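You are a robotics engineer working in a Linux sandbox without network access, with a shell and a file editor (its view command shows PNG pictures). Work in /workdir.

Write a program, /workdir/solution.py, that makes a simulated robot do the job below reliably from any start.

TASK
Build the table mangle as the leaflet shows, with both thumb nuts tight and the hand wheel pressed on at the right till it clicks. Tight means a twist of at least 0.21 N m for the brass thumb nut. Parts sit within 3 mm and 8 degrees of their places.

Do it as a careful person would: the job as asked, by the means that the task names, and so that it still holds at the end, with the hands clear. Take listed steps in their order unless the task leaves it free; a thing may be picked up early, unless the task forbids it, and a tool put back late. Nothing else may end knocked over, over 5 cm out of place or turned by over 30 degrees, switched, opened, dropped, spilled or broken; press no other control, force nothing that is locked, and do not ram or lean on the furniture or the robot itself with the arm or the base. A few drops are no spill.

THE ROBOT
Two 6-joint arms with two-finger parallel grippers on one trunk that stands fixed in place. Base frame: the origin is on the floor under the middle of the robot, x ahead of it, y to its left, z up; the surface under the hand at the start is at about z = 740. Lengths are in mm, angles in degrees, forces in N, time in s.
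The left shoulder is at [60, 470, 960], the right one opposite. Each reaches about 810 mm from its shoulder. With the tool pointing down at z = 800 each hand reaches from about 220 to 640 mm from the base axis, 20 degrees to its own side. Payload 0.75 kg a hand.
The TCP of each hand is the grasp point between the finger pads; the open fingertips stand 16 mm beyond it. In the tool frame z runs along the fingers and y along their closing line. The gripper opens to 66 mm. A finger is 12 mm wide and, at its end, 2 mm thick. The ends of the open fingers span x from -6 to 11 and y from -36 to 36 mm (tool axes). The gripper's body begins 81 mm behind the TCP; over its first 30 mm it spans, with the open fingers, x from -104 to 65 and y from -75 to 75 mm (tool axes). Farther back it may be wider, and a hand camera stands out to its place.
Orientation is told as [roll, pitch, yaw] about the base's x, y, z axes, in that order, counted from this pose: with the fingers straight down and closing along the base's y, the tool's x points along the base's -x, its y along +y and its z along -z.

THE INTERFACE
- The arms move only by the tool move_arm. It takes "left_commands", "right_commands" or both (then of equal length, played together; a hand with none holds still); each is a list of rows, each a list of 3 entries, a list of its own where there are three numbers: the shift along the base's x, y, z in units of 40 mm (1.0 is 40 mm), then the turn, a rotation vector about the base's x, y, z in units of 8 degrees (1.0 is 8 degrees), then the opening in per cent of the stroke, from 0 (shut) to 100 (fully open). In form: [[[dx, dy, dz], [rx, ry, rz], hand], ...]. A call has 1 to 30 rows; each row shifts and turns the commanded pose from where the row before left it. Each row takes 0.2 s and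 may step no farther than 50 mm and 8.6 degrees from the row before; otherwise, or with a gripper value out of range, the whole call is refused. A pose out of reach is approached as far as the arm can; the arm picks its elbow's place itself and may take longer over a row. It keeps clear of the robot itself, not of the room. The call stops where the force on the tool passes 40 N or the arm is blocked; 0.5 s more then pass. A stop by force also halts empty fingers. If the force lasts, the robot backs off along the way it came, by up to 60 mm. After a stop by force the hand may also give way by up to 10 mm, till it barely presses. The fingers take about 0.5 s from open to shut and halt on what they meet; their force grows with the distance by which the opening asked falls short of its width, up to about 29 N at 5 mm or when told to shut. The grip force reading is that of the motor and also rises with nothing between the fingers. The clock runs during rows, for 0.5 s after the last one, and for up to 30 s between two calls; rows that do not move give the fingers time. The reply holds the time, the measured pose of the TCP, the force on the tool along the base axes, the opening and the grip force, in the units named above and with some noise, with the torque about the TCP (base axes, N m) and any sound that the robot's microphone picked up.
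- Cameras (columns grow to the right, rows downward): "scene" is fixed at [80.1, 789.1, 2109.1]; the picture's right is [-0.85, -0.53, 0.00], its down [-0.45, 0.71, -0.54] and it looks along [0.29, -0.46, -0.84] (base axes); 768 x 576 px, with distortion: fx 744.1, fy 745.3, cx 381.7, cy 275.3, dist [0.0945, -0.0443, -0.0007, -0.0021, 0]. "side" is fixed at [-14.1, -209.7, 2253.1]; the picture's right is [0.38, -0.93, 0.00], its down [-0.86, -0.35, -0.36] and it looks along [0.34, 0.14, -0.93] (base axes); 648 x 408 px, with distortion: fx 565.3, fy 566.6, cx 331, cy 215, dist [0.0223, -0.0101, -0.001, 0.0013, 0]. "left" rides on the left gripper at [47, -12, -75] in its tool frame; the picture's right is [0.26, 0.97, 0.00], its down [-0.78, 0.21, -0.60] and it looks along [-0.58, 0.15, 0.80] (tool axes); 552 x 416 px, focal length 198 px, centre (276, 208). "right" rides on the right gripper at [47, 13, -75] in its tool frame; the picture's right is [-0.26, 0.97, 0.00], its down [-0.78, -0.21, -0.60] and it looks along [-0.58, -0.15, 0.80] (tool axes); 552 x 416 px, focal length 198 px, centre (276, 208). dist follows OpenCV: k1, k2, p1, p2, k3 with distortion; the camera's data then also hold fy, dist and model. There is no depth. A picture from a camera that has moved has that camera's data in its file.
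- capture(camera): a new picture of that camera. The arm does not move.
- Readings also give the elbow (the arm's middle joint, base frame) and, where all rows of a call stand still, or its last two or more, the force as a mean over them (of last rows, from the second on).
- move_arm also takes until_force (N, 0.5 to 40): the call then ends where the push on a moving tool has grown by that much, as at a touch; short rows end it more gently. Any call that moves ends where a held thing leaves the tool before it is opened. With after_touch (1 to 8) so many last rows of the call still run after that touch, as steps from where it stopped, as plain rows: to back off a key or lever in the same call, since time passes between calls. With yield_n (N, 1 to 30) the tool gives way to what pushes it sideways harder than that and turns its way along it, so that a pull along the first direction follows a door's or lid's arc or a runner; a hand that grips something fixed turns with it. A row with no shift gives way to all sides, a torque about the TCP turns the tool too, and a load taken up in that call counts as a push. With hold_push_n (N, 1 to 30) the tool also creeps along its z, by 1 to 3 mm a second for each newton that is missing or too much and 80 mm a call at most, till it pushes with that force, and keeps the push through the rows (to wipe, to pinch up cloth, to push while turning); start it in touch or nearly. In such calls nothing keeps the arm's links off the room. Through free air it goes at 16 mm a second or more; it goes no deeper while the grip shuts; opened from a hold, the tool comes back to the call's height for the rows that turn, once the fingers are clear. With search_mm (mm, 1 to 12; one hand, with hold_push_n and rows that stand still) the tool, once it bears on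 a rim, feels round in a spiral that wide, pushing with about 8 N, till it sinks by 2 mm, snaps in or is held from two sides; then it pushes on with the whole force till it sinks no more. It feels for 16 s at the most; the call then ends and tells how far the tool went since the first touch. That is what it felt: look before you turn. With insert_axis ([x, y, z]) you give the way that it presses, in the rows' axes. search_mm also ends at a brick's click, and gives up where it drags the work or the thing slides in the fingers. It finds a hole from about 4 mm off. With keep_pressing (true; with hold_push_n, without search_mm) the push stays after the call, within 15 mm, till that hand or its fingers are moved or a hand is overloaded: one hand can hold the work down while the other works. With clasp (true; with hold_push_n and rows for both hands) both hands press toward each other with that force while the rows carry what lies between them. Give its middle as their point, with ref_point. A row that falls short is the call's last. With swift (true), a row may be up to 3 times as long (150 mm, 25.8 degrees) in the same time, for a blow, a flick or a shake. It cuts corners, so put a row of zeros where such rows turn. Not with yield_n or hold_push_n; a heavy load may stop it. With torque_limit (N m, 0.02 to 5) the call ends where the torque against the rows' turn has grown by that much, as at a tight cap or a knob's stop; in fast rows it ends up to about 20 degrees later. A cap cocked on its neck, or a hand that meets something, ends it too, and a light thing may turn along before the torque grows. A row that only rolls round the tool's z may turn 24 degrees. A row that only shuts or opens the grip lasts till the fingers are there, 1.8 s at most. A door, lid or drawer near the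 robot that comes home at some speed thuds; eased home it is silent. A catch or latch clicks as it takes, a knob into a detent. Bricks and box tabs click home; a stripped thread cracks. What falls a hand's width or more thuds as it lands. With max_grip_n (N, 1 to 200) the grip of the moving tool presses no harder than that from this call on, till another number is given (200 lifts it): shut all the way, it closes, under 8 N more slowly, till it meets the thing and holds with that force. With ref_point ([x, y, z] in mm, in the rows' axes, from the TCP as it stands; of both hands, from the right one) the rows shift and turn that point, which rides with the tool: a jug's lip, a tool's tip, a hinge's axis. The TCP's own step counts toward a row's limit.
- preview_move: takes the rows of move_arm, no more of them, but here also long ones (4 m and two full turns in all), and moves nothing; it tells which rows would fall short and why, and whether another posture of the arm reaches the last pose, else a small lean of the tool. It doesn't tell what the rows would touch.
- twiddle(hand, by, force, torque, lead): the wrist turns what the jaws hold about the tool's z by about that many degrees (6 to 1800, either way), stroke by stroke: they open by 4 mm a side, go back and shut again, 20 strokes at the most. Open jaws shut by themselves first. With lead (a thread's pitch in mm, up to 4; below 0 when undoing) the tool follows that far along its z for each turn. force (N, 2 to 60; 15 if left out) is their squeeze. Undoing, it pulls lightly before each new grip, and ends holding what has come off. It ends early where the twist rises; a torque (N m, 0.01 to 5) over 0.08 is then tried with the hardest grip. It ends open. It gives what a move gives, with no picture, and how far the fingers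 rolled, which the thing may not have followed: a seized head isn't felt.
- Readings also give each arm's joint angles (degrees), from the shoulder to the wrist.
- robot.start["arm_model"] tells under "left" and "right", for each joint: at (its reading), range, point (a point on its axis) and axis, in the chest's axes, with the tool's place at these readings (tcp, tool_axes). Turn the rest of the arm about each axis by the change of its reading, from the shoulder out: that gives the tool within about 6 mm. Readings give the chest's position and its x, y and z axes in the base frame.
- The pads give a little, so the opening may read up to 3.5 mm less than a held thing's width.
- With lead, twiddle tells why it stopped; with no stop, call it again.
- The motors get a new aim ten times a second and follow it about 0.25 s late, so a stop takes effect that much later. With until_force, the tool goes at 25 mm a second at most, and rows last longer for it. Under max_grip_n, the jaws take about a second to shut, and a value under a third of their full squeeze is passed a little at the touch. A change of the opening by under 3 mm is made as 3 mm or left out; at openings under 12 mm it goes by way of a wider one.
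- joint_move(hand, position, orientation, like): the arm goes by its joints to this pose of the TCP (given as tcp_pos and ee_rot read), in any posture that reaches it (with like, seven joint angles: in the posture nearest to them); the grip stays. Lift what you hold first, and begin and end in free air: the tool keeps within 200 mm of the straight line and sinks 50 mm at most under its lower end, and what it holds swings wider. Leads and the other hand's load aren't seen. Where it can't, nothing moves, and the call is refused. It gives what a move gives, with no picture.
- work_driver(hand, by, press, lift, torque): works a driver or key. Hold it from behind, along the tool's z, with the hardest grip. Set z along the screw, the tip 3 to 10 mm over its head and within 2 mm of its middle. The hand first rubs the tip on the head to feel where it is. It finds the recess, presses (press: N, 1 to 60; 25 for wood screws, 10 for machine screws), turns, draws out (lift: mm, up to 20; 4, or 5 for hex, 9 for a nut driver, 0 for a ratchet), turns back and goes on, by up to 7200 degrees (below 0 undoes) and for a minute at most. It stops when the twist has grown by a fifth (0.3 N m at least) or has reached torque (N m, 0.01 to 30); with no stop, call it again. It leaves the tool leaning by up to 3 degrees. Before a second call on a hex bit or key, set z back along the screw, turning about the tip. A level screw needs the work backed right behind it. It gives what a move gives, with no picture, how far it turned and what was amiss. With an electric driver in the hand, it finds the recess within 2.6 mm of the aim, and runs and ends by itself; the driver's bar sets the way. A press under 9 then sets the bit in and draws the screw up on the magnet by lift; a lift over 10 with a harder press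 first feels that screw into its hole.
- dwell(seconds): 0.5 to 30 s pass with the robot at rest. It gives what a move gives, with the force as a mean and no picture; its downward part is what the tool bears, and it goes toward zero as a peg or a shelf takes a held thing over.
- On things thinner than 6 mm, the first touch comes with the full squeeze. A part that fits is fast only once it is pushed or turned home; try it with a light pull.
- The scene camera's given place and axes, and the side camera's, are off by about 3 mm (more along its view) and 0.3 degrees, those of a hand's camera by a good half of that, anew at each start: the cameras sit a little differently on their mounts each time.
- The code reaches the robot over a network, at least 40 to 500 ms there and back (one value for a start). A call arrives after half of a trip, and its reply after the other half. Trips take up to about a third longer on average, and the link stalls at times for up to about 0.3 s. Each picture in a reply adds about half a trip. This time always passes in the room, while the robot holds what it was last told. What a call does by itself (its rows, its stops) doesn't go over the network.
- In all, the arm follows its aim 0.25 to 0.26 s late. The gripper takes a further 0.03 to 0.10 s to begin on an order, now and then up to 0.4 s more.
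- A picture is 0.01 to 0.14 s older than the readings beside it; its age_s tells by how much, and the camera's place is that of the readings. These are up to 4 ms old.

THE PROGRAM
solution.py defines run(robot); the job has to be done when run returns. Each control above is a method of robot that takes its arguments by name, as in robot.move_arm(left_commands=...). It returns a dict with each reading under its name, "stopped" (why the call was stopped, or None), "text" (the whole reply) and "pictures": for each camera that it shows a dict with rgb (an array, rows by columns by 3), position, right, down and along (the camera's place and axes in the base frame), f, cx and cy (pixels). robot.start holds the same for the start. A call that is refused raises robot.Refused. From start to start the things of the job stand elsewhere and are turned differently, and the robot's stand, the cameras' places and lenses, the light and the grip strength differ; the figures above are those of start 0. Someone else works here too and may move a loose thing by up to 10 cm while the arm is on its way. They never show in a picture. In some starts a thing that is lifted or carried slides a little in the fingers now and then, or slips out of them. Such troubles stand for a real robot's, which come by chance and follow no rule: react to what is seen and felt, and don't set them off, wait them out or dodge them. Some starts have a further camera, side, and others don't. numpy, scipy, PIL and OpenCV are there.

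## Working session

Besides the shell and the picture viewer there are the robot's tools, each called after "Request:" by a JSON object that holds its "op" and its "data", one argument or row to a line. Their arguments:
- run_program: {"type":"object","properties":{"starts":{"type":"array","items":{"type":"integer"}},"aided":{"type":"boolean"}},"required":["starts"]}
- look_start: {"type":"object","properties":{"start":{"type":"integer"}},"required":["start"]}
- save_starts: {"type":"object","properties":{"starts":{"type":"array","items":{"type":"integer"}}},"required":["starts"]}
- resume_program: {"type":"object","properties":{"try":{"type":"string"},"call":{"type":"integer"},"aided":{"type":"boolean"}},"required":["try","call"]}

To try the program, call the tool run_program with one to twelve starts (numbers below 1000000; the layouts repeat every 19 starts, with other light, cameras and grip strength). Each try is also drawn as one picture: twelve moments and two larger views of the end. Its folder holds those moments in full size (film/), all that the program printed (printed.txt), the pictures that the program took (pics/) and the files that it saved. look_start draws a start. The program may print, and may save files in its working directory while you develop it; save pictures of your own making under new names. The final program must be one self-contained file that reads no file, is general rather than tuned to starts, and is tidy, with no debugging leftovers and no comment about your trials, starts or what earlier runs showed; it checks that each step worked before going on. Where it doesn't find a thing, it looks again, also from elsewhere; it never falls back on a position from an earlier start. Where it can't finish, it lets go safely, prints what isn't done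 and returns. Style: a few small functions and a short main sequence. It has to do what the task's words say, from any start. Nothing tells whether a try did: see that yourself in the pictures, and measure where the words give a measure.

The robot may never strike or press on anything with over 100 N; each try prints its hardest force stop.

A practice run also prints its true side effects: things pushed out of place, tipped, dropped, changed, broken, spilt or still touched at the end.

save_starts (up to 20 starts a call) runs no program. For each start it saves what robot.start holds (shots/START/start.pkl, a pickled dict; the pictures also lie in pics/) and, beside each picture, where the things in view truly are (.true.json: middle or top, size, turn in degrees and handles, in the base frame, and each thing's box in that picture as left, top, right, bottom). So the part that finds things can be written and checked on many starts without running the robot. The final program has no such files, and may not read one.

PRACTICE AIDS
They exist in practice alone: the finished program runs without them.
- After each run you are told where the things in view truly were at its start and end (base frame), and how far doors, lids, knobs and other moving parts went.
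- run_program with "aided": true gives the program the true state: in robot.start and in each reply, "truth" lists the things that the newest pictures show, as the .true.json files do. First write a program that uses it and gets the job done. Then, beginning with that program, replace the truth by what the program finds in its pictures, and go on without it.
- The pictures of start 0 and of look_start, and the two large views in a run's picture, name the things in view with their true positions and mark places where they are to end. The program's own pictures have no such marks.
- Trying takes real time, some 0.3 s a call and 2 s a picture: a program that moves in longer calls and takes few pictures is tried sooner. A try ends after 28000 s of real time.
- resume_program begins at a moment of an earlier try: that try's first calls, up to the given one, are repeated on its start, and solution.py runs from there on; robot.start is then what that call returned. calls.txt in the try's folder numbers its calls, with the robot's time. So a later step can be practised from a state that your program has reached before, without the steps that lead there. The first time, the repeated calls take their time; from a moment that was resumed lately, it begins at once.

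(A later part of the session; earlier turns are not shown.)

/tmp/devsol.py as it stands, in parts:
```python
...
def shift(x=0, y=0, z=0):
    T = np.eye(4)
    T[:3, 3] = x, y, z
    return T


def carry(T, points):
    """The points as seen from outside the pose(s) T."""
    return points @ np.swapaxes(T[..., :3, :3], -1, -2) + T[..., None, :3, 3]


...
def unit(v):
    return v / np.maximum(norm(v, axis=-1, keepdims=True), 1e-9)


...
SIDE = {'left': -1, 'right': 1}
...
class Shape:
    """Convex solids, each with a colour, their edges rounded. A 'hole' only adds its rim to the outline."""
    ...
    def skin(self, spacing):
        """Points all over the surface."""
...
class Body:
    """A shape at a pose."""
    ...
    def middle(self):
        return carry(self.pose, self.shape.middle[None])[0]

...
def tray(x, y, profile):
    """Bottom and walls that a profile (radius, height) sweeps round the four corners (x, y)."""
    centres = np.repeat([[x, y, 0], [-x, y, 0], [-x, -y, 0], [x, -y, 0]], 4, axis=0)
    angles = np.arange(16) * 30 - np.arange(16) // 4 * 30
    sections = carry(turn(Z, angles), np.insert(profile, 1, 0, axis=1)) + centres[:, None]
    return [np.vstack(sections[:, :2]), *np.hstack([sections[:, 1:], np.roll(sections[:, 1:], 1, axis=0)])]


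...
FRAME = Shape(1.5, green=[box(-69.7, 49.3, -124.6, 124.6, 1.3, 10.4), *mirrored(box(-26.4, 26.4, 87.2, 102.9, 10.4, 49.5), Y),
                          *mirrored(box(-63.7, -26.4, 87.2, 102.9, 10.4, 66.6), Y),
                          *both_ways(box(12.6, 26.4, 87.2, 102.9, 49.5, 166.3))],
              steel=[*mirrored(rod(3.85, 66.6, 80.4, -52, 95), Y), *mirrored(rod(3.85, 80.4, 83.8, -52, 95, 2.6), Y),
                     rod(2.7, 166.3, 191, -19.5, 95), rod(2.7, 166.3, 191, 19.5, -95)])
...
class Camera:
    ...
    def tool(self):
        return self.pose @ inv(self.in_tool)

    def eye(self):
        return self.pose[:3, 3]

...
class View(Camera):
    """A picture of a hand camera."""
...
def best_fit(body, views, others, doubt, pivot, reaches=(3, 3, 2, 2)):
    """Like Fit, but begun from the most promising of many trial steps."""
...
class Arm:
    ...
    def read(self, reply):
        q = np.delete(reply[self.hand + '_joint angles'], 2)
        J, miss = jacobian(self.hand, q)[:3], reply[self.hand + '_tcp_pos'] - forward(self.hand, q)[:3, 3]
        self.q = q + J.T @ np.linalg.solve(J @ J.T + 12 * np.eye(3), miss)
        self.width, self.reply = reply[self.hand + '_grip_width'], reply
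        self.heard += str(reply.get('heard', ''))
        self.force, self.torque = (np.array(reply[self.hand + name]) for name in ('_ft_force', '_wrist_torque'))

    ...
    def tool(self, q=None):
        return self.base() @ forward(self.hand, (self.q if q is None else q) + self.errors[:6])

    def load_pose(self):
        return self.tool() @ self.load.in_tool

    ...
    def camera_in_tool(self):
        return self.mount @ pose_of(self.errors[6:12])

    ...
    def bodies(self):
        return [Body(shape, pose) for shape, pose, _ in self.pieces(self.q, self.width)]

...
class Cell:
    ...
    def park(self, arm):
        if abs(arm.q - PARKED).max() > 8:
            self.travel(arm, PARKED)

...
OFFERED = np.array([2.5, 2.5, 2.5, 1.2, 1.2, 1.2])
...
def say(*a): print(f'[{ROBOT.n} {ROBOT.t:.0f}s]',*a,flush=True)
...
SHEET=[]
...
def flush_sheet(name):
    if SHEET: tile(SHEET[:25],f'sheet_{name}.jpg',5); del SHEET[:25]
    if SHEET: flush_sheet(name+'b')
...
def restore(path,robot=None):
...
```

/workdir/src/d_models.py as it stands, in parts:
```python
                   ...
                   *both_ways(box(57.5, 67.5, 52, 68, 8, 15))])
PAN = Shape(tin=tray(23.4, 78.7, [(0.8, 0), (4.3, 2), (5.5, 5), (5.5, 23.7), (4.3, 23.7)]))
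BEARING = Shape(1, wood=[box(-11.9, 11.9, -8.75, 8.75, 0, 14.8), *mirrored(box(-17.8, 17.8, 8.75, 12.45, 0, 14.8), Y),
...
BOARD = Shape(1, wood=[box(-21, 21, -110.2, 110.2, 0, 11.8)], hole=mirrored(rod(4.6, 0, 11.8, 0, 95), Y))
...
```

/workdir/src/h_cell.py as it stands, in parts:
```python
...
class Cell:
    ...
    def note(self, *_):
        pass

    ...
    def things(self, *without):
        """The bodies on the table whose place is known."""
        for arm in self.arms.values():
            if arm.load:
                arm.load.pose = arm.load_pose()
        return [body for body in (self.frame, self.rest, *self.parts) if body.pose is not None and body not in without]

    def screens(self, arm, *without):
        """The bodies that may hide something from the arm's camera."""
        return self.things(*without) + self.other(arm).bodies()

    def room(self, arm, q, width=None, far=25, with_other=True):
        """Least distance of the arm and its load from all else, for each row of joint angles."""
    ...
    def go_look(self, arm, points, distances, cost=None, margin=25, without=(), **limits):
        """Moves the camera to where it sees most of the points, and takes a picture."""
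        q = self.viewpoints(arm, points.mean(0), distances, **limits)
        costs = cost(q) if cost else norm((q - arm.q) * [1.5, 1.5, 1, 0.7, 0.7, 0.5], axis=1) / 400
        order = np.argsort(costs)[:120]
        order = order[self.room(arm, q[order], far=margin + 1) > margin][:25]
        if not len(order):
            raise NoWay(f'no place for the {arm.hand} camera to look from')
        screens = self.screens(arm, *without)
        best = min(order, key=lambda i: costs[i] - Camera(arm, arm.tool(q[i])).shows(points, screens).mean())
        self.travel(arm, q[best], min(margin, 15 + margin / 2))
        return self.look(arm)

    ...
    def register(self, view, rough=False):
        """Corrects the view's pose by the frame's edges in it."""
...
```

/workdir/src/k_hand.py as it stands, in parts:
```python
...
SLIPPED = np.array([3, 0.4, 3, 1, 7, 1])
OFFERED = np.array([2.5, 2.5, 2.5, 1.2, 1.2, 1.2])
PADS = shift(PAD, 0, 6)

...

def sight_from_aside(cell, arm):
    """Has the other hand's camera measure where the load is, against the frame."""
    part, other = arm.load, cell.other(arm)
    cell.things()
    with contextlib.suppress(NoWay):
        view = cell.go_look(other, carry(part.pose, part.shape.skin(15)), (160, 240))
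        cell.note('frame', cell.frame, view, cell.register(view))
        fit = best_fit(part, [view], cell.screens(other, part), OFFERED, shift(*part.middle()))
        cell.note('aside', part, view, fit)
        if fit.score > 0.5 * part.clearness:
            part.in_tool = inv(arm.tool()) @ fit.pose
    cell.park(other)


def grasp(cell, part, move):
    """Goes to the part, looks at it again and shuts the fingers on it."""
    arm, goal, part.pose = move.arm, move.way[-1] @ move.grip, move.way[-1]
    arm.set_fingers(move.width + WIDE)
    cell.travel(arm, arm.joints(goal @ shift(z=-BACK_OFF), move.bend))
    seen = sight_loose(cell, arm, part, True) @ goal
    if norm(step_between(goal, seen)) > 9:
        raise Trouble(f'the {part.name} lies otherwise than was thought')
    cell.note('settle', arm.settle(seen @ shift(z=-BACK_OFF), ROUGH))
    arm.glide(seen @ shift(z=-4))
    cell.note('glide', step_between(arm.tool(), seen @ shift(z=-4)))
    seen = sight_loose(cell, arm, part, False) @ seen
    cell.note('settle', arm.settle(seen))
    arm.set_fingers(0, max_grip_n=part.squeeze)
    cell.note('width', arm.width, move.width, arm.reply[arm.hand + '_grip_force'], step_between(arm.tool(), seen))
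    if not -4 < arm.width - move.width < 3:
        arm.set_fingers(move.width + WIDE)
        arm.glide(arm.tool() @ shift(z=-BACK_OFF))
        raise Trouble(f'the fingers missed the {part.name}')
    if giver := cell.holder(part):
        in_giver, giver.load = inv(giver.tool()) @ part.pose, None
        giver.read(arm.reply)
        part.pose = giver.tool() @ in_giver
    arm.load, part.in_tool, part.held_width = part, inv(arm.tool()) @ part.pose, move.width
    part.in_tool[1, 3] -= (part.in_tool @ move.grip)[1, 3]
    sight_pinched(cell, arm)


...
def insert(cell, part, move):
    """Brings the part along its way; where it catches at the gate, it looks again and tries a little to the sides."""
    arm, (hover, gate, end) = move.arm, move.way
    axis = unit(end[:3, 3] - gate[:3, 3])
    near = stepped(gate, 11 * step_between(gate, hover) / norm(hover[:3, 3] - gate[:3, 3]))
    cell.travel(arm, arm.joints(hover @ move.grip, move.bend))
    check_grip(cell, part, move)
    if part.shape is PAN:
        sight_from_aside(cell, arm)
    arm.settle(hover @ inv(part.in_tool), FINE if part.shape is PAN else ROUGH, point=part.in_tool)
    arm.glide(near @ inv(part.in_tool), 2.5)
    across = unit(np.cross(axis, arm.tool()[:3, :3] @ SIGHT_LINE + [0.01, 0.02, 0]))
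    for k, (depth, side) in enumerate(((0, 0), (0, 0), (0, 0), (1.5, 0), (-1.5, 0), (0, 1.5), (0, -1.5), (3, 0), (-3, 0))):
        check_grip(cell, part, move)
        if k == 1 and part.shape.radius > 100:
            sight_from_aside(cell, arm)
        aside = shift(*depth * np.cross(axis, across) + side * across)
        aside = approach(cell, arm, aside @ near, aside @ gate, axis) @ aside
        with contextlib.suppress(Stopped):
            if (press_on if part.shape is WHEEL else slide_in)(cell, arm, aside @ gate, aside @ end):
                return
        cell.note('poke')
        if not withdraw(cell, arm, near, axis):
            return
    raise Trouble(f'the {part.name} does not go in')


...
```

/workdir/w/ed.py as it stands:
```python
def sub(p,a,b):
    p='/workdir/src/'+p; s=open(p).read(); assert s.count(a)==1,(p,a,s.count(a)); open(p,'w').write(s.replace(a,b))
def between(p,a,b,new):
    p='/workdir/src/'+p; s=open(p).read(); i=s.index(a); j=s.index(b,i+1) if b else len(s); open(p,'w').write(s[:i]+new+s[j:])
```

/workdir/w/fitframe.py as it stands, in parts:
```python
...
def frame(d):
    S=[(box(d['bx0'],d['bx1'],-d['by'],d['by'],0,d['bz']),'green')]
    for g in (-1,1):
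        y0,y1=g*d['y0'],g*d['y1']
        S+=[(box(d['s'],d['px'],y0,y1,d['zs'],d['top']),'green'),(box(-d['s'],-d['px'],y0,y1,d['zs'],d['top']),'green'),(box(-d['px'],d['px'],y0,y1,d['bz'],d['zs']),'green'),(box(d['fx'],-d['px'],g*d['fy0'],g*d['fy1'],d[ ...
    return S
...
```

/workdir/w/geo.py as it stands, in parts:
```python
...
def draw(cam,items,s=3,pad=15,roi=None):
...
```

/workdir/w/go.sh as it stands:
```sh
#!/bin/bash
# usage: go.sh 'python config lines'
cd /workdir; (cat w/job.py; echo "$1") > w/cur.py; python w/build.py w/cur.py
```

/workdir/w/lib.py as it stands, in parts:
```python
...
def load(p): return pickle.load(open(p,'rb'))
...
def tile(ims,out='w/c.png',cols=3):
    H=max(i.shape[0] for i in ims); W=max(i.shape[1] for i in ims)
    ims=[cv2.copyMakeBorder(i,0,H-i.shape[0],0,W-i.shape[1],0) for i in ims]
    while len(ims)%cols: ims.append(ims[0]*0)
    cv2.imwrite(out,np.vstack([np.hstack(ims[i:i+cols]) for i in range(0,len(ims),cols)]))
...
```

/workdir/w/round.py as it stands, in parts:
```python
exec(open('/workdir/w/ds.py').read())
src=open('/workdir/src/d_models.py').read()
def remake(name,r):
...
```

```bash
cd /workdir; cat w/S.py w/F.py w/t3.py; grep -v '^ *$' runs/058_start83/printed.txt | cut -c1-200 | head -60
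```

```text
"load dev build offline; usage: exec, then c,k=restore(path)"
import sys,os,types
os.system('cd /workdir && python w/build.py dev >/dev/null && cp solution.py /tmp/devsol.py')
exec(compile(open('/tmp/devsol.py').read(),'/tmp/devsol.py','exec'))
ROBOT=types.SimpleNamespace(n=0,t=0)
def step_of(c,k):
    s=steps()[k]; return pick_part(c,s),[(cost,c.frame.pose@np.array(w)) for cost,w in s.ways],c.frame.pose@s.seat
"offline access to recorded fits"
exec(open('/workdir/w/S.py').read()); load=lambda p:pickle.load(open(p,'rb'))
import glob
def load_log(run): return [e for f in sorted(glob.glob(f'/workdir/runs/{run}/log*.pkl')) for e in load(f)]
PARTS=make_parts()
class Run:
    def __init__(s,run):
        s.name=run; s.calls=[e for e in load_log(run) if 'refused' not in e[2]]; s.fits=load(f'/workdir/runs/{run}/fits.pkl')
    def view(s,f,first=True):
        v=View.__new__(View); v.__dict__.update(f['view']); v.rgb=np.float32(cv2.imdecode(s.calls[v.n][2]['pictures'][v.hand]['rgb'],1)); v.shares={}
        if first: v.pose=v.first_pose
        logs=np.log(cv2.GaussianBlur(v.rgb,(0,0),0.6)+6); v.tones=np.float32(np.dstack([logs[...,0]-logs[...,1],logs[...,2]-logs[...,1],logs[...,1]])-v.level)
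        return v
    def screens(s,f):
        return ([] if f['kind']=='frame' else [Body(FRAME,f['frame'])])+[Body(p.shape,T) for i,(p,T) in enumerate(zip(PARTS,f['poses'])) if T is not None and i!=f['part']]
    def grasps(s):
        "lists: loose fits, then held fits / events"
        out=[]; loose=[]
        for f in s.fits:
            if f['kind']=='loose': loose=(loose+[f])[-2:]
            elif f['kind']=='width': out.append((loose,[]))
            elif out and f['kind'] in('held','poke','frame','misfit'): out[-1][1].append(f)
        return out
    def truth(s,f):
        L=[t for t in s.calls[f['view']['n']][2].get('truth') or [] if SH.get(t['name']) is PARTS[f['part']].shape]
        m=Body(PARTS[f['part']].shape,f['pose']).middle()
        return min(L,key=lambda t:norm(t['centre']-m),default=None)
def view_at(R,c,n):
    "the view of call n, with the cell's arms set as they were"
    r=next(R.calls[k][2] for k in range(n,-1,-1) if 'left_tcp_pos' in R.calls[k][2])
    for a in c.arms.values(): a.read(r); a.drift=np.eye(4); a.load=None
    (h,p),=R.calls[n][2]['pictures'].items(); a=c.arms[h]
    v=View(a,{**p,'rgb':cv2.imdecode(p['rgb'],1)}); v.balance(c.table.pose,a.table_tone); return v
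exec(open('/workdir/w/F.py').read())
import re
def cell_of(run):
    R=Run(run); st=R.calls[0][2]; st={**st,'pictures':{h:{**p,'rgb':None} for h,p in st['pictures'].items()}}
    c=Cell(types.SimpleNamespace(start=st)); t=open(f'/workdir/runs/{run}/printed.txt').read()
    t=t[t.index('] frame [')+8:]; t=t[:t.index('])]')]; x=np.array(re.findall(r'-?\d+\.\d*',t),float)
    c.frame.pose=c.table.pose=shift(*x[:3])@turn(Z,x[5])
    for a,e in zip(c.arms.values(),x[6:].reshape(2,-1)): a.errors=e
    return R,c
if __name__=='__main__':
  rows=[]
  for run,at,end in (('054_start77',(650,450),90),('054_start88',(680,420),95),('054_start79',(630,425),100)):
    R,c=cell_of(run); ims=[]
    for n in [n for n in range(end+12) if R.calls[n][0]=='capture']:
        v=view_at(R,c,n); a=c.arms[v.hand]; a.table_tone=v.balance(c.table.pose,a.table_tone)
        p=np.array([[*at,765.]])
        if n>end-20 and v.shows(p)[0] and norm(v.eye()-p)<480:
            u,w=v.pixels(p)[0].astype(int); cut=lambda m:cv2.resize(cv2.getRectSubPix(np.float32(m),(160,120),(float(u),float(w))),(320,240))
            ims.append(np.hstack([cut(v.rgb)[...,::-1],cut(np.dstack([v.share('grey'),v.share('brass'),v.share('wood')])*255)]))
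    rows.append(np.hstack((ims+ims)[:2]))
  cv2.imwrite('/tmp/a.jpg',np.vstack(rows))
[91 0s] == SNAP 0
[91 0s] ===== 0 drip pan 0
[91 0s] take:r c1.6 w58 t54 az96v L26 z0
[100 183s] loose drip pan right 0.57 391 [-0.8  1.2 -0.1  0.1 -0.2  0.4] sd [0.2 0.4 0.2 0.1 0.3 0.2]
[100 183s] settle [-0.2  0.2 -1.   0.  -0.1  0.2]
[101 186s] glide [ 1.  -0.2  0.9 -0.3 -0.1  0.2]
[102 186s] loose drip pan right 0.50 289 [ 0.3 -0.3  0.2  0.1  0.  -0.5] sd [0.2 0.2 0.1 0.1 0.2 0.2]
[103 188s] settle [ 0.3  0.3  0.3 -0.2 -0.3  0.1]
[104 190s] width 57.1 57.8 32.4 [ 0.1  0.4  0.6 -0.2 -0.2  0.1]
[105 190s] held drip pan right 0.53 265 [ 0.  -0.3 -0.1  0.2 -0.1  0.5] sd [0.1 0.1 0.1 0.2 0.1 0.2]
[107 193s] held drip pan right 0.63 224 [-0.  -0.   0.   0.   0.1  0.1] sd [0.1 0.1 0.1 0.1 0.1 0.1]
[107 193s] pass:r c1.1 w58 t104 az21v L33 z271 >pass:l c0.4 w1 t47 az-1v L45 z271
[115 207s] held drip pan right 0.44 158 [ 0.1  0.   0.1 -0.1  0.3  0. ] sd [0.1 0.1 0.1 0.1 0.1 0.2]
[121 217s] loose drip pan left 0.63 181 [-1.3 -0.7 -1.6 -0.1  0.8  0.8] sd [0.7 0.4 0.7 0.3 0.6 0.4]
[121 217s] settle [-1.2 -1.9 -0.8 -0.   0.7  0.6]
[122 220s] glide [ 1.4  1.  -0.1  0.4 -0.1 -0. ]
[123 220s] loose drip pan left 0.43 109 [-0.5 -0.5 -0.9 -0.2  0.6  0.6] sd [0.5 0.3 0.5 0.3 0.4 0.3]
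[124 221s] settle [ 0.7  0.3 -0.3  0.2 -0.3  0. ]
[125 223s] width 2.1 1.2 33.7 [ 0.4  0.6  1.  -0.  -0.2  0.1]
[126 223s] held drip pan left 0.40 47 [-0.  -0.5  0.2 -0.7 -0.2  0.5] sd [0.2 0.1 0.2 0.3 0.3 0.3]
[137 244s] held drip pan left 0.58 42 [-0.   0.   0.1 -0.6 -0.3  0. ] sd [0.1 0.1 0.1 0.2 0.2 0.1]
[137 244s] put:l c2.7 w1 t18 az-21^ L15 z20
[140 248s] held drip pan left 0.47 34 [-0.   0.3  0.  -0.2 -0.   0.4] sd [0.1 0.1 0.1 0.2 0.2 0.2]
[140 248s] frame  left 0.65 24 [-0.2  0.3 -0.2 -0.  -0.1 -0.1] sd [0.7 0.6 0.7 0.2 0.1 0.1]
no place for the right camera to look from
[148 261s] try [-141.  -108.1  149.9] 0.57 173 was [ 0.7  3.5 -2.2] now [ 1.8  3.3 -2.3]
[148 261s] try [-141.  -108.1  149.9] 0.59 177 was [ 0.7  3.5 -2.2] now [ 1.7  3.3 -2.3]
[148 261s] x drip pan right 0.59 177 [ 1.  -0.2 -0.1 -0.4  0.3  0.6] sd [0.8 0.4 0.8 0.5 0.5 0.5]
no place for the right camera to look from
no place for the right camera to look from
no place for the right camera to look from
no place for the right camera to look from
no place for the right camera to look from
no place for the right camera to look from
Traceback (most recent call last):
  File "solution.py", line 2168, in run
    try: body(R)
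         ~~~~^^^
  File "solution.py", line 2233, in job
    try: carry_out(c,step)
         ~~~~~~~~~^^^^^^^^
  File "solution.py", line 2119, in carry_out
    (fasten if part.shape is NUT else mount)(cell, part, ways, seat)
    ~~~~~~~~~~~~~~~~~~~~~~~~~~~~~~~~~~~~~~~~^^^^^^^^^^^^^^^^^^^^^^^^
  File "solution.py", line 1910, in mount
    insert(cell, part, move)
    ~~~~~~^^^^^^^^^^^^^^^^^^
  File "solution.py", line 1850, in insert
    sight_from_aside(cell, arm)
    ~~~~~~~~~~~~~~~~^^^^^^^^^^^
  File "solution.py", line 2254, in sight_from_aside
    pickle.dump(out,open('aside.pkl','wb')); del SHEET[:-8]; flush_sheet('x'); raise KeyError
                                                                               ^^^^^^^^^^^^^^
KeyError
cpu 18 calls 148
```

```bash
cd /workdir; grep -h '\] frame \[' runs/054_start*/printed.txt | cut -c1-70; grep -v '^ *$' runs/057_start83/printed.txt | cut -c1-170 | sed -n 20,70p
```

```text
[88 119s] frame [585.1  98.6 739.9   0.    0.    0.2] 18 [array([ 0.2,
[73 110s] frame [590.2 146.7 739.8   0.    0.   -0.3] 18 [array([ 0.7,
[82 135s] frame [590.5  94.3 740.2   0.    0.   -0.5] 18 [array([ 0.5,
[89 114s] frame [586.8 105.3 740.1   0.    0.    0.5] 18 [array([-0.4,
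[85 136s] frame [588.  100.2 740.2   0.    0.    0.3] 18 [array([-1. ,
[81 143s] frame [640.6 101.5 740.6   0.    0.    0.2] 18 [array([ 1.5,
[77 140s] frame [590.2 101.3 740.3   0.    0.    0.3] 18 [array([-0. ,
[80 119s] frame [583.9 100.4 740.1   0.    0.   -0.3] 18 [array([ 0.4,
[87 135s] frame [587.   99.5 740.5   0.    0.    0.1] 18 [array([-0.8,
[95 142s] frame [594.9  97.1 740.6   0.    0.   -0.4] 18 [array([ 0. ,
[79 112s] frame [590.8 104.6 740.1   0.    0.    0.5] 18 [array([-0.1,
[79 133s] frame [597.5  91.6 740.6   0.    0.   -1.3] 18 [array([ 0.8,
[132 230s] held drip pan left 0.24 28 [-0.  -0.3  0.1 -0.5 -0.   0.7] sd [0.2 0.2 0.2 0.3 0.3 0.3]
[143 249s] held drip pan left 0.61 40 [ 0.   0.  -0.   0.2  0.1  0.3] sd [0.1 0.1 0.1 0.2 0.2 0.1]
[143 249s] put:l c2.7 w1 t17 az-20^ L14 z20
[146 253s] held drip pan left 0.48 32 [ 0.  -0.2 -0.1 -0.   0.1 -0.2] sd [0.1 0.1 0.1 0.2 0.2 0.1]
[146 253s] frame  left 0.71 27 [-0.1  0.5 -0.1 -0.1 -0.1 -0.1] sd [0.7 0.6 0.7 0.2 0.1 0.1]
[151 260s] frame  right 0.63 430 [ 0.1  0.1  0.1 -0.   0.   0. ] sd [0.6 0.6 0.4 0.1 0.1 0.1]
[151 260s] aside drip pan right 0.42 244 [-2.4  7.5  2.1 -2.1  0.7  1.4] sd [0.4 0.8 0.9 0.4 0.8 0.2]
[161 275s] step [-101.6    0.6   47.3   -0.4  -15.9    0.2] [485.4 101.4 799. ] [486.0, 90.0, 799.0] -90.0 17 [-1.2  1.1  0.1] 2.1
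[163 277s] step [-100.1   -0.1   46.2   -0.4  -15.9    0.1] [486.9 100.7 797.9] [488.0, 90.0, 798.0] -90.0 17 [-1.7  2.5  0.4] 2.1
[165 280s] step [-95.    0.1  45.   -0.4 -16.1   0. ] [491.9 100.9 796.7] [493.0, 90.0, 797.0] -90.0 17 [-1.7  1.3 -0.9] 2.1
[167 282s] step [-92.   -0.6  44.5  -0.3 -16.1  -0.3] [495.  100.3 796.2] [496.0, 89.0, 796.0] -91.0 17 [-2.6  2.4 -0.1] 2.1
[169 284s] step [-90.5  -2.5  43.8  -0.1 -16.   -1. ] [496.5  98.4 795.5] [497.0, 87.0, 795.0] -92.0 17 [-4.4  3.5  0. ] 2.1
[171 287s] step [-89.   -4.8  42.    0.2 -15.5  -1.9] [498.1  96.1 793.8] [498.0, 85.0, 794.0] -93.0 16 [-5.6  3.2 -0.3] 2.1
[173 289s] step [-86.5  -7.4  40.7   0.4 -15.7  -2.6] [500.5  93.5 792.5] [500.0, 82.0, 792.0] -95.0 17 [-6.7  3.3  1.4] 2.3
[175 292s] step [-86.   -9.2  38.8   0.5 -15.3  -3.2] [501.1  91.7 790.5] [501.0, 80.0, 791.0] -95.0 17 [-6.2  4.1  1. ] 2.3
[177 296s] step [-84.8 -10.7  37.5   1.  -15.   -3.9] [502.4  90.2 789.3] [502.0, 78.0, 789.0] -96.0 16 [-8.2  3.3 -0.9] 2.3
Traceback (most recent call last):
  File "solution.py", line 2168, in run
    try: body(R)
         ~~~~^^^
  File "solution.py", line 2233, in job
    try: carry_out(c,step)
         ~~~~~~~~~^^^^^^^^
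  File "solution.py", line 2119, in carry_out
    (fasten if part.shape is NUT else mount)(cell, part, ways, seat)
    ~~~~~~~~~~~~~~~~~~~~~~~~~~~~~~~~~~~~~~~~^^^^^^^^^^^^^^^^^^^^^^^^
  File "solution.py", line 1910, in mount
    insert(cell, part, move)
    ~~~~~~^^^^^^^^^^^^^^^^^^
  File "solution.py", line 1852, in insert
    arm.glide(near @ inv(part.in_tool), 2.5)
    ~~~~~~~~~^^^^^^^^^^^^^^^^^^^^^^^^^^^^^^^
  File "solution.py", line 2253, in glide2
    del SHEET[:-9]; flush_sheet('x'); raise KeyError
                                      ^^^^^^^^^^^^^^
KeyError
cpu 16 calls 177
```

```bash
cd /workdir; cat > /tmp/e.py <<'EOF'
exec(open('/workdir/w/ed.py').read())
sub('h_cell.py','''        order = np.argsort(costs)[:120]
        order = order[self.room(arm, q[order], far=margin + 1) > margin][:25]
        if not len(order):
            raise NoWay''','''        for first in range(0, len(q), 120):
            order = np.argsort(costs)[first:first + 120]
            order = order[self.room(arm, q[order], far=margin + 1) > margin][:25]
            if len(order):
                break
        else:
            raise NoWay''')
EOF
python /tmp/e.py
cat > /tmp/cfg.py <<'EOF'
RESUME='/workdir/runs/054_start83/snap_0.pkl'; LAST=0
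def sight_from_aside(cell,arm):
    part,other=arm.load,cell.other(arm); cell.things(); P=carry(part.pose,part.shape.skin(8)); out=[]
    end=P[-(P[:,1]-part.middle()[1])*SIDE[other.hand]>0.6*part.shape.radius]
    for pts,d,w,kw in [(P,(160,240),0,{})]*2+[(end,(130,170),0,dict(steepest=70,flattest=45))]*3+[(end,(110,170),1,{})]*3:
        def cost(q): return abs(unit((other.tool(q)@other.camera_in_tool())[:,:3,3]-pts.mean(0))[:,1])
        try: v=cell.go_look(other,pts,d,cost if w else None,without=[part],**kw)
        except Trouble as t: print(t); continue
        fr=cell.register(v); cell.things(); t=[t for t in ROBOT.truth if 'pan' in t['name']][0]; tc=np.array(t['centre'])-[590,100,740]
        out.append((v.__dict__,part.pose,t,arm.q,arm.drift,cell.frame.pose))
        loc=lambda b:carry(inv(cell.frame.pose),b.middle()[None])[0]
        for doubt in (OFFERED,np.array([1.5,6,1.5,.7,.7,.7])):
            f=best_fit(part,[v],cell.screens(other,part),doubt,shift(*part.middle()))
            say('try',v.eye()-pts.mean(0),round(fr.score,2),fr.met,round(f.score,2),f.met,'was',loc(part)-tc,'now',loc(f.body)-tc)
        cell.note('x',part,v,f)
    for o in out: o[0].pop('tones'); o[0].pop('shares'); o[0]['rgb']=np.uint8(o[0]['rgb'])
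    pickle.dump(out,open('aside.pkl','wb')); del SHEET[:-8]; flush_sheet('x'); raise KeyError
EOF
w/go.sh "$(cat /tmp/cfg.py)"
```

```text
2259 lines
```

Request:
{"op": "resume_program", "data": {
  "try": "054_start83",
  "call": 91,
  "aided": true
}}

```text
start 83: the program ran to its end; ended at 310 s after 87 calls; force stops 0; side effects: mangle pan is still touched; picture: runs/059_start83/film.png
truly, at the start (base frame, mm): drip pan middle [434.0, -296.0, 752.0], turned -84.0 degrees; wooden bearing middle [392.0, 286.0, 753.0], turned -94.0 degrees; pressure block middle [454.0, 86.0, 754.0], turned -107.0 degrees; rubber buffer middle [368.0, -106.0, 752.0], turned -67.0 degrees; wooden bearing middle [412.0, 210.0, 753.0], turned -108.0 degrees; pressure block middle [444.0, -14.0, 754.0], turned -116.0 degrees; rubber buffer middle [429.0, -107.0, 752.0], turned -113.0 degrees; grey roller middle [782.0, 300.0, 768.0], turned 159.0 degrees; cream roller middle [708.0, 343.0, 768.0], turned -21.0 degrees; top bar middle [540.0, 311.0, 753.0], turned -122.0 degrees; feed board middle [393.0, 459.0, 746.0], turned -85.0 degrees; brass thumb nut middle [532.0, -160.0, 748.0], turned -64.0 degrees; brass thumb nut middle [606.0, -300.0, 748.0], turned -74.0 degrees; hand wheel middle [633.0, -205.0, 757.0], turned -66.0 degrees
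truly, at the end (base frame, mm): drip pan middle [484.0, 97.0, 801.0], turned -90.0 degrees; wooden bearing middle [392.0, 286.0, 753.0], turned -94.0 degrees; pressure block middle [454.0, 86.0, 754.0], turned -107.0 degrees; rubber buffer middle [368.0, -106.0, 752.0], turned -67.0 degrees; wooden bearing middle [412.0, 210.0, 753.0], turned -108.0 degrees; pressure block middle [444.0, -14.0, 754.0], turned -116.0 degrees; rubber buffer middle [429.0, -107.0, 752.0], turned -113.0 degrees; grey roller middle [782.0, 300.0, 768.0], turned 159.0 degrees; cream roller middle [708.0, 343.0, 768.0], turned -21.0 degrees; top bar middle [540.0, 311.0, 753.0], turned -122.0 degrees; feed board middle [393.0, 459.0, 746.0], turned -85.0 degrees; brass thumb nut middle [532.0, -160.0, 748.0], turned -64.0 degrees; brass thumb nut middle [606.0, -300.0, 748.0], turned -74.0 degrees; hand wheel middle [633.0, -205.0, 757.0], turned -66.0 degrees; roller rest middle [747.0, 328.0, 748.0], turned -111.0 degrees
```

```bash
cd /workdir; grep -E 'try|no place' runs/059_start83/printed.txt | cut -c1-170
```

```text
[152 261s] try [   1.3 -214.9  103.1] 0.6 525 0.52 305 was [ 0.6  2.7 -4.2] now [-1.5  3.3 -2.9]
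[152 261s] try [   1.3 -214.9  103.1] 0.6 525 0.47 278 was [ 0.6  2.7 -4.2] now [-0.5  2.8 -2.4]
[155 266s] try [ -20.6 -197.3  127.9] 0.69 542 0.55 323 was [ 0.6  2.7 -4.2] now [ 0.4  2.7 -2. ]
[155 266s] try [ -20.6 -197.3  127.9] 0.69 542 0.53 316 was [ 0.6  2.7 -4.2] now [ 0.5  3.2 -2.4]
[157 270s] try [-26.3 -99.7 133.5] 0.63 362 0.48 260 was [ 0.6  2.7 -4.2] now [-1.2  3.2 -3.9]
[157 270s] try [-26.3 -99.7 133.5] 0.63 362 0.45 241 was [ 0.6  2.7 -4.2] now [-0.6  3.7 -4. ]
[159 274s] try [ -53.  -103.6  117.8] 0.74 452 0.44 199 was [ 0.6  2.7 -4.2] now [ 0.1  3.6 -5.1]
[159 274s] try [ -53.  -103.6  117.8] 0.74 452 0.41 184 was [ 0.6  2.7 -4.2] now [ 0.3  4.  -4.8]
[161 277s] try [ -25.6 -105.1  121.3] 0.72 507 0.52 233 was [ 0.6  2.7 -4.2] now [ 1.3  2.  -2.5]
[161 277s] try [ -25.6 -105.1  121.3] 0.72 507 0.51 227 was [ 0.6  2.7 -4.2] now [ 0.8  2.5 -3.2]
[165 284s] try [-58.2 -21.6 158.1] 0.77 185 0.45 170 was [ 0.6  2.7 -4.2] now [ 0.1  2.8 -5.5]
[165 284s] try [-58.2 -21.6 158.1] 0.77 185 0.48 190 was [ 0.6  2.7 -4.2] now [-0.1  2.6 -4.9]
[171 296s] try [-125.7  -38.3  102.7] 0.68 347 0.6 227 was [ 0.6  2.7 -4.2] now [-0.3  0.2 -1.9]
[171 296s] try [-125.7  -38.3  102.7] 0.68 347 0.58 216 was [ 0.6  2.7 -4.2] now [ 0.3  0.4 -2.4]
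[178 309s] try [-73.3  -8.7 145.6] 0.68 296 0.49 175 was [ 0.6  2.7 -4.2] now [ 2.5  1.3 -6.1]
[178 309s] try [-73.3  -8.7 145.6] 0.68 296 0.47 167 was [ 0.6  2.7 -4.2] now [ 2.2  1.1 -5.6]
    try: body(R)
    try: carry_out(c,step)
```

View /workdir/runs/059_start83/sheet_x.jpg

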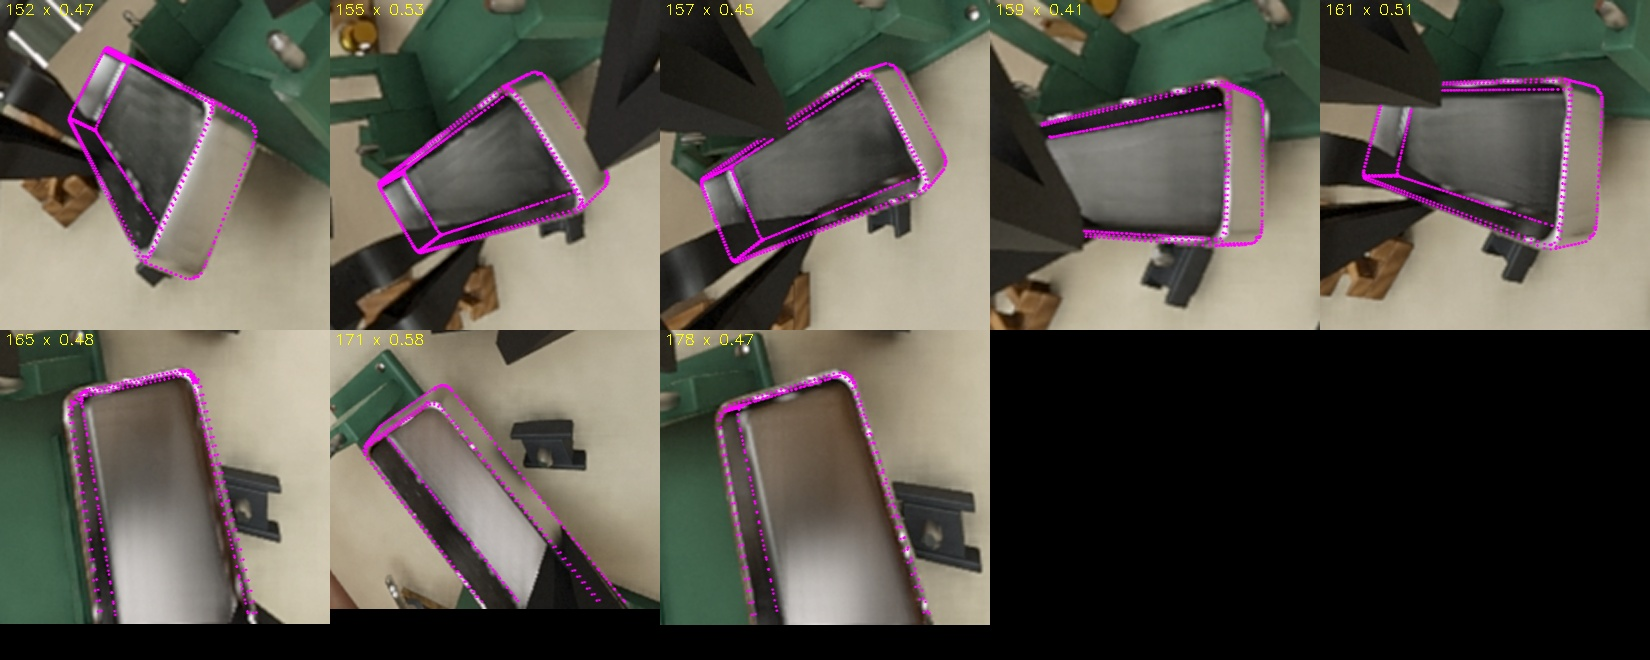

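```bash
cd /workdir; cat > /tmp/t.py <<'EOF'
exec(open('/workdir/w/F.py').read())
O=load('runs/059_start83/aside.pkl'); print(O[0][2])
def mk(d):
    v=View.__new__(View); v.__dict__.update(d); v.rgb=np.float32(v.rgb); v.shares={}
    logs=np.log(cv2.GaussianBlur(v.rgb,(0,0),0.6)+6); v.tones=np.float32(np.dstack([logs[...,0]-logs[...,1],logs[...,2]-logs[...,1],logs[...,1]])-v.level); return v
V=[mk(o[0]) for o in O]; Fp=O[0][5]; c,k=restore('runs/054_start83/snap_0.pkl'); a=c.arms['left']; a.q=O[0][3]; a.drift=O[0][4]; a.width=2
scr=[Body(FRAME,Fp)]+a.bodies(); tc=np.array(O[0][2]['centre'])-[590,100,740]
for x,y,h in [(23.4,78.7,23.7),(23,78.7,23.7),(22.6,78.7,23.7),(23.8,78.7,23.7),(23.4,78,23.7),(23.4,77.3,23.7),(23,78,23.7),(23.4,78.7,24.5),(23.4,78.7,23)]:
    S=Shape(tin=tray(x,y,[(0.8, 0), (4.3, 2), (5.5, 5), (5.5, h), (4.3, h)])); b=Body(S,O[0][1])
    f=best_fit(b,V,scr,OFFERED,shift(*b.middle())); print(x,y,h,round(f.score,3),f.met,carry(inv(Fp),f.body.middle()[None])[0]-tc,f.step)
    if (x,y,h)==(23.4,78.7,23.7): f0=f
tile([draw(v,[f0.body],scr,size=500,pad=25) for v in V[2:]],'/tmp/a.jpg',3)
EOF
timeout 550 python -u /tmp/t.py
```

```text
{'name': 'drip pan', 'centre': [484.0, 97.0, 801.0], 'size': [168.0, 58.0, 24.0], 'yaw': -90.0, 'tilt': 15, 'foot_top_z': [781.0, 820.0]}
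23.4 78.7 23.7 0.439 1599 [ 0.1  1.7 -1.8] [-0.5 -0.9  2.4 -0.1  0.4  0.4]
23 78.7 23.7 0.454 1659 [-0.4  1.9 -2.3] [-1.  -0.8  1.9  0.2  1.4  0.8]
22.6 78.7 23.7 0.451 1638 [-1.3  1.5 -1.9] [-1.9 -1.2  2.3 -0.4  0.3  1.4]
23.8 78.7 23.7 0.47 1726 [ 0.6  2.  -1.9] [-0.  -0.7  2.3  0.1  0.3  0.1]
23.4 78 23.7 0.434 1581 [ 0.   1.3 -1.8] [-0.6 -1.4  2.4  0.1  0.1  0.6]
23.4 77.3 23.7 0.441 1611 [ 0.2  0.  -1.1] [-0.4 -2.6  3.2  0.3  0.7  0.2]
23 78 23.7 0.452 1634 [-1.1  1.3 -2. ] [-1.8 -1.4  2.2 -0.   0.7  1.5]
23.4 78.7 24.5 0.457 1678 [ 0.2  1.5 -1.8] [-0.3 -1.2  2.1 -0.1  1.1  0.3]
23.4 78.7 23 0.442 1599 [ 0.5  1.5 -1.5] [-0.2 -1.1  3.1  0.1  0.5 -0. ]
```

View /tmp/a.jpg

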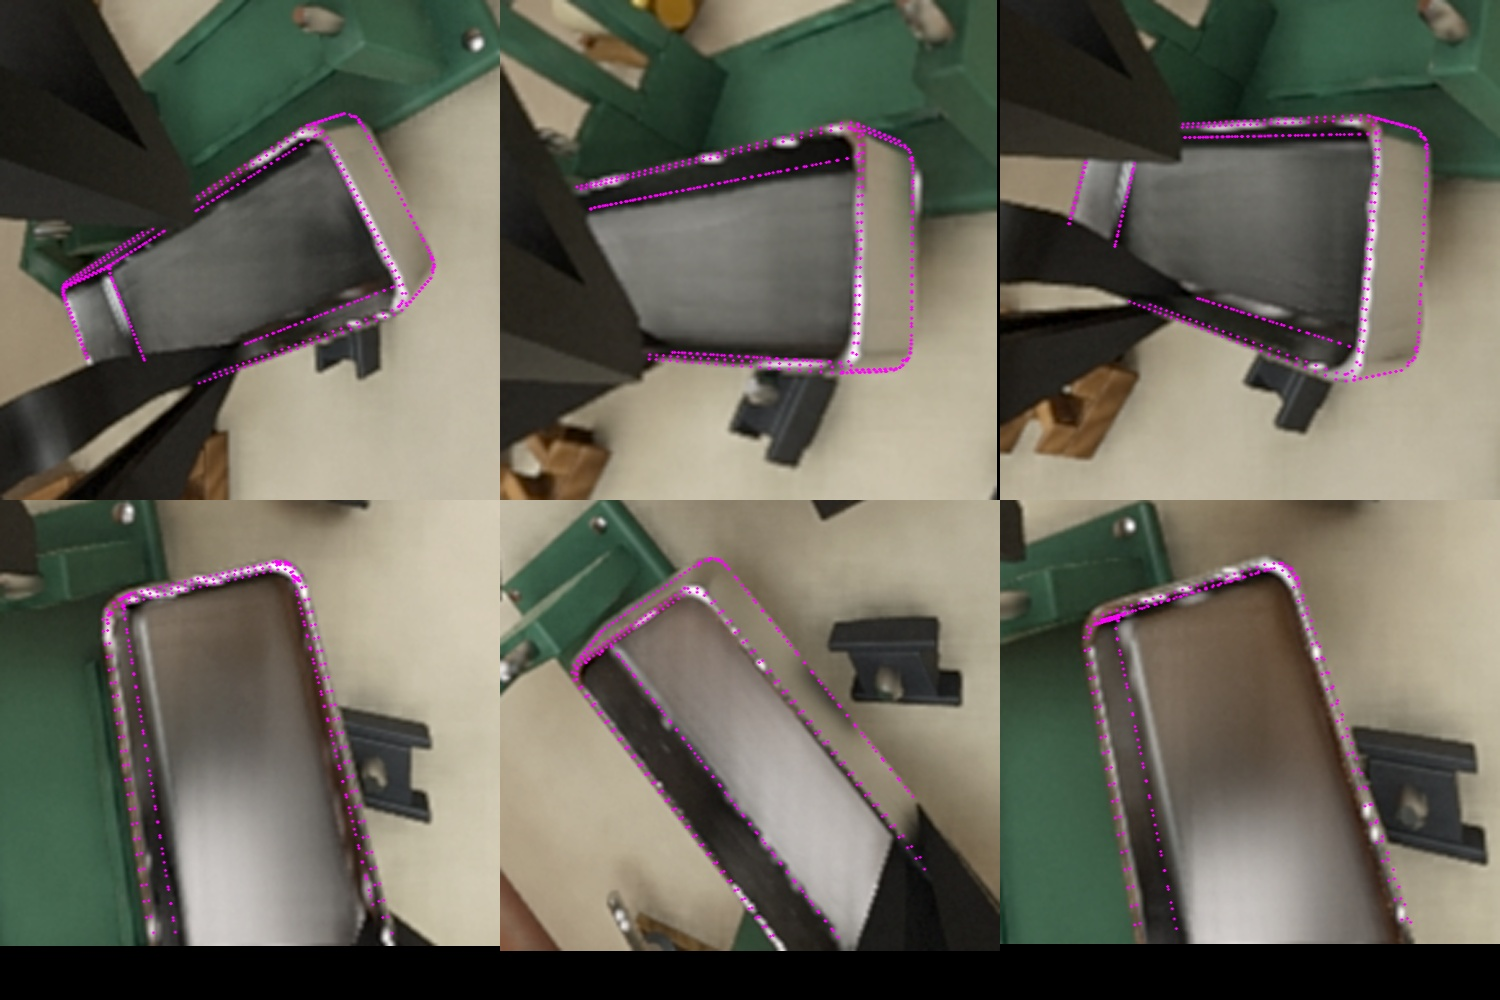

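```bash
cd /workdir; sed -i '/^for x,y,h/,$d' /tmp/t.py; cp /tmp/t.py w/t4.py; cat >> /tmp/t.py <<'EOF'
for prof in ([(0.8, 0), (4.3, 2), (5.5, 5), (5.5, 23.7), (4.3, 23.7)],[(0.8, 0), (3.5, 2), (5.5, 5), (5.5, 23.7), (3.5, 23.7)],[(0.8, 0), (3.2, 2), (5.6, 5), (5.6, 24), (3.2, 24)],[(0.8, 0), (3, 1.5), (5.8, 5), (5.8, 24), (3, 24)],[(2.5, 0), (3.2, 1.5), (5.6, 3), (5.6, 24), (3.2, 24)]):
    S=Shape(tin=tray(23.4,78.5,prof)); b=Body(S,O[0][1]); e=lambda f:carry(inv(Fp),f.body.middle()[None])[0]-tc
    f=best_fit(b,V,scr,OFFERED,shift(*b.middle())); print(prof,round(f.score,3),f.met,e(f),f.step)
    F=[best_fit(b,[v],scr,np.array([2,4,2.5,1,1,1]),shift(*b.middle())) for v in V]; print('   ',np.array([e(f)[1] for f in F]),[round(f.score,2) for f in F])
EOF
timeout 550 python -u /tmp/t.py
```

```text
{'name': 'drip pan', 'centre': [484.0, 97.0, 801.0], 'size': [168.0, 58.0, 24.0], 'yaw': -90.0, 'tilt': 15, 'foot_top_z': [781.0, 820.0]}
[(0.8, 0), (4.3, 2), (5.5, 5), (5.5, 23.7), (4.3, 23.7)] 0.45 1640 [ 0.3  1.4 -1.6] [-0.4 -1.3  2.6 -0.   0.6  0.3]
    [2.7 2.5 3.1 4.  2.1 2.4 0.  0.9] [0.53, 0.54, 0.48, 0.43, 0.48, 0.46, 0.59, 0.46]
[(0.8, 0), (3.5, 2), (5.5, 5), (5.5, 23.7), (3.5, 23.7)] 0.438 1586 [-0.6  1.1 -1.8] [-1.2 -1.6  2.5  0.3  1.4  1.1]
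    [0.8 2.1 3.6 3.4 0.3 2.3 0.2 0.1] [0.53, 0.5, 0.48, 0.49, 0.46, 0.45, 0.59, 0.42]
[(0.8, 0), (3.2, 2), (5.6, 5), (5.6, 24), (3.2, 24)] 0.465 1661 [-0.3  0.9 -1.5] [-0.9 -1.8  2.6  0.4  1.4  0.8]
    [ 1.2  5.7  3.1  4.5  2.8  2.4  0.3 -0.6] [0.54, 0.53, 0.49, 0.53, 0.49, 0.46, 0.63, 0.42]
[(0.8, 0), (3, 1.5), (5.8, 5), (5.8, 24), (3, 24)] 0.453 1643 [-0.8  0.7 -1.2] [-1.4 -2.   2.9  0.3  1.5  1.1]
    [1.9 5.4 7.4 5.  3.2 1.5 0.6 2.6] [0.51, 0.49, 0.47, 0.5, 0.52, 0.49, 0.63, 0.56]
[(2.5, 0), (3.2, 1.5), (5.6, 3), (5.6, 24), (3.2, 24)] 0.465 1613 [-0.5  2.4 -2.3] [-1.  -0.2  1.8  0.6  1.7  1.1]
    [1.4 3.  3.5 4.6 3.1 2.1 0.5 2.5] [0.49, 0.52, 0.51, 0.53, 0.54, 0.45, 0.63, 0.52]
```

```bash
cd /workdir; for f in runs/054_start*/printed.txt runs/047_start*/printed.txt; do grep -E 'aside|poke|misfit|=====' $f | grep -A2 aside | cut -c1-120 | sed "s/^/$(echo $f | cut -c6-16) /"; done | head -50; cat w/sum.py | head -30
```

```text
054_start76 [1081 1736s] aside feed board left 0.88 166 [ 0.1  0.3  0.1  0.5 -0.5 -0.2] sd [0.6 0.4 0.8 0.3 0.6 0.3]
054_start76 [1097 1751s] misfit [1.3 0.8]
054_start76 [1101 1756s] ===== 13 hand wheel 0
054_start79 [1075 1694s] aside feed board left 0.84 116 [-0.2  2.8  1.1  0.5 -1.1  0.3] sd [0.8 0.6 1.  0.4 0.7 0.4]
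054_start79 [1097 1713s] misfit [2.5 1.7]
054_start79 [1101 1717s] ===== 13 hand wheel 0
054_start84 [1123 1854s] aside feed board left 0.79 160 [-0.3  2.6  0.7  0.7 -0.7  0.4] sd [0.4 0.2 0.7 0.3 0.7 0.2]
054_start84 [1143 1873s] misfit [3.6 7.2]
054_start84 [1143 1873s] poke
054_start85 [1281 2174s] aside feed board left 0.90 171 [-0.4  2.6  0.1  0.4 -0.6 -0.2] sd [0.6 0.5 0.8 0.3 0.7 0.2]
054_start85 [1298 2192s] misfit [1.4 1.5]
054_start85 [1302 2198s] ===== 13 hand wheel 0
054_start86 [1113 1891s] aside feed board left 0.85 146 [ 0.5  1.4  0.4 -0.5 -0.9  0.2] sd [1.2 0.3 1.  0.4 0.6 0.5]
054_start86 [1140 1919s] misfit [2.4 3. ]
054_start86 [1144 1923s] ===== 13 hand wheel 0
054_start87 [1033 1758s] aside feed board left 0.75 147 [-0.9  0.9  1.2  0.4 -0.9 -0.1] sd [0.6 0.2 0.9 0.4 0.7 0.3]
054_start87 [1056 1779s] misfit [2.2 2.8]
054_start87 [1060 1784s] ===== 13 hand wheel 0
"short summary of runs: sum.py 045"
import sys,glob,re
for d in sorted(glob.glob(f'/workdir/runs/{sys.argv[1]}*')):
    try: L=[l.rstrip() for l in open(d+'/printed.txt') if l.strip()]
    except FileNotFoundError: continue
    s=int(d.split('start')[-1]); out=[]; cur=None; low={}
    for l in L:
        m=re.match(r'\[(\d+) \d+s\] (.*)',l)
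        if not m:
            if not l.startswith(' '): out.append('\n   !'+l[:110]+'\n  ')
            continue
        n,t=int(m[1]),m[2]
        if t.startswith('====='): out.append(f'| {t.split()[1]}@{n}')
        elif re.match('(take|lay|pass|slide):',t): out.append(t[0].upper())
        elif t.startswith('put:'): w=t.split(); out.append(f'{w[0][-1]}{w[3]}{w[4][-1]}')
        elif t.startswith('poke'): out[-1]+='*'
        elif t.startswith(('FAILED','ALL DONE')): out.append(t)
        elif t.startswith('EVENT') and 'torque grew' not in t: out.append(f'<{n} '+t[6:].replace('None','').replace('; the commanded pose is now the measured one','').strip()[:70]+'>')
        elif t.startswith('twist'): low['tw']=t.split()[1]
        elif t.startswith('press'): low['push']=t.split()[1]
        elif t.startswith('seat'): out.append('s'+re.search(r' 0\.(\d\d) ',t)[1]+''.join(f' {k}={v}' for k,v in low.items())); low={}
    print(d.split('/')[-1],f'L{s%19}',' '.join(out).rstrip())
```

```bash
cd /workdir; cat > /tmp/e.py <<'EOF'
exec(open('/workdir/w/ed.py').read())
between('k_hand.py','def sight_from_aside','def grasp(','''def sight_from_aside(cell, arm):
    """Has the other hand's camera measure where a long load is, against the frame; it looks across the load's near end."""
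    part, other = arm.load, cell.other(arm)
    points = carry(arm.load_pose(), part.shape.skin(8))
    points = points[(points.mean(0) - points)[:, 1] * SIDE[other.hand] > 0.6 * part.shape.radius]

    def askew(q):
        return abs(unit((other.tool(q) @ other.camera_in_tool())[:, :3, 3] - points.mean(0))[:, 1])

    with contextlib.suppress(NoWay):
        for _ in range(3):
            view = cell.go_look(other, points, (130, 190), askew, without=[part], steepest=50)
            cell.note('frame', cell.frame, view, cell.register(view))
            fit = best_fit(part, [view], cell.screens(other, part), LENGTHWISE, shift(*part.middle()))
            cell.note('aside', part, view, fit)
            if fit.score > 0.62 * part.clearness:
                part.in_tool = inv(arm.tool()) @ fit.pose
                break
    cell.park(other)


''')
sub('k_hand.py','''OFFERED = np.array([2.5, 2.5, 2.5, 1.2, 1.2, 1.2])
''','''# The same in the base's axes: as the other hand offers it, and as it is held before the frame.
OFFERED, LENGTHWISE = np.array([2.5, 2.5, 2.5, 1.2, 1.2, 1.2]), np.array([1.5, 4, 1.5, 0.8, 0.8, 0.8])
''')
sub('k_hand.py','''    if part.shape is PAN:
        sight_from''','''    if part.shape in (PAN, BOARD):
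        sight_from''')
sub('d_models.py','tray(23.4, 78.7, [(0.8, 0), (4.3, 2), (5.5, 5), (5.5, 23.7), (4.3, 23.7)])','tray(23.4, 78.5, [(0.8, 0), (3.5, 2), (5.5, 5), (5.5, 23.8), (3.5, 23.8)])')
EOF
python /tmp/e.py; grep -n -A3 'def between' w/ed.py; grep -n -B3 -A3 '^def grasp' src/k_hand.py
cat > /tmp/cfg.py <<'EOF'
LAST=0
_sfa=sight_from_aside
def sight_from_aside(cell,arm):
    loc=lambda:carry(inv(cell.frame.pose),Body(arm.load.shape,arm.load_pose()).middle()[None])[0]
    a=loc(); _sfa(cell,arm); say('aside moved',a,loc())
EOF
w/go.sh "$(cat /tmp/cfg.py)"
```

```text
3:def between(p,a,b,new):
4-    p='/workdir/src/'+p; s=open(p).read(); i=s.index(a); j=s.index(b,i+1) if b else len(s); open(p,'w').write(s[:i]+new+s[j:])
94-    cell.park(other)
95-
96-
97:def grasp(cell, part, move):
98-    """Goes to the part, looks at it again and shuts the fingers on it."""
99-    arm, goal, part.pose = move.arm, move.way[-1] @ move.grip, move.way[-1]
100-    arm.set_fingers(move.width + WIDE)
2255 lines
```

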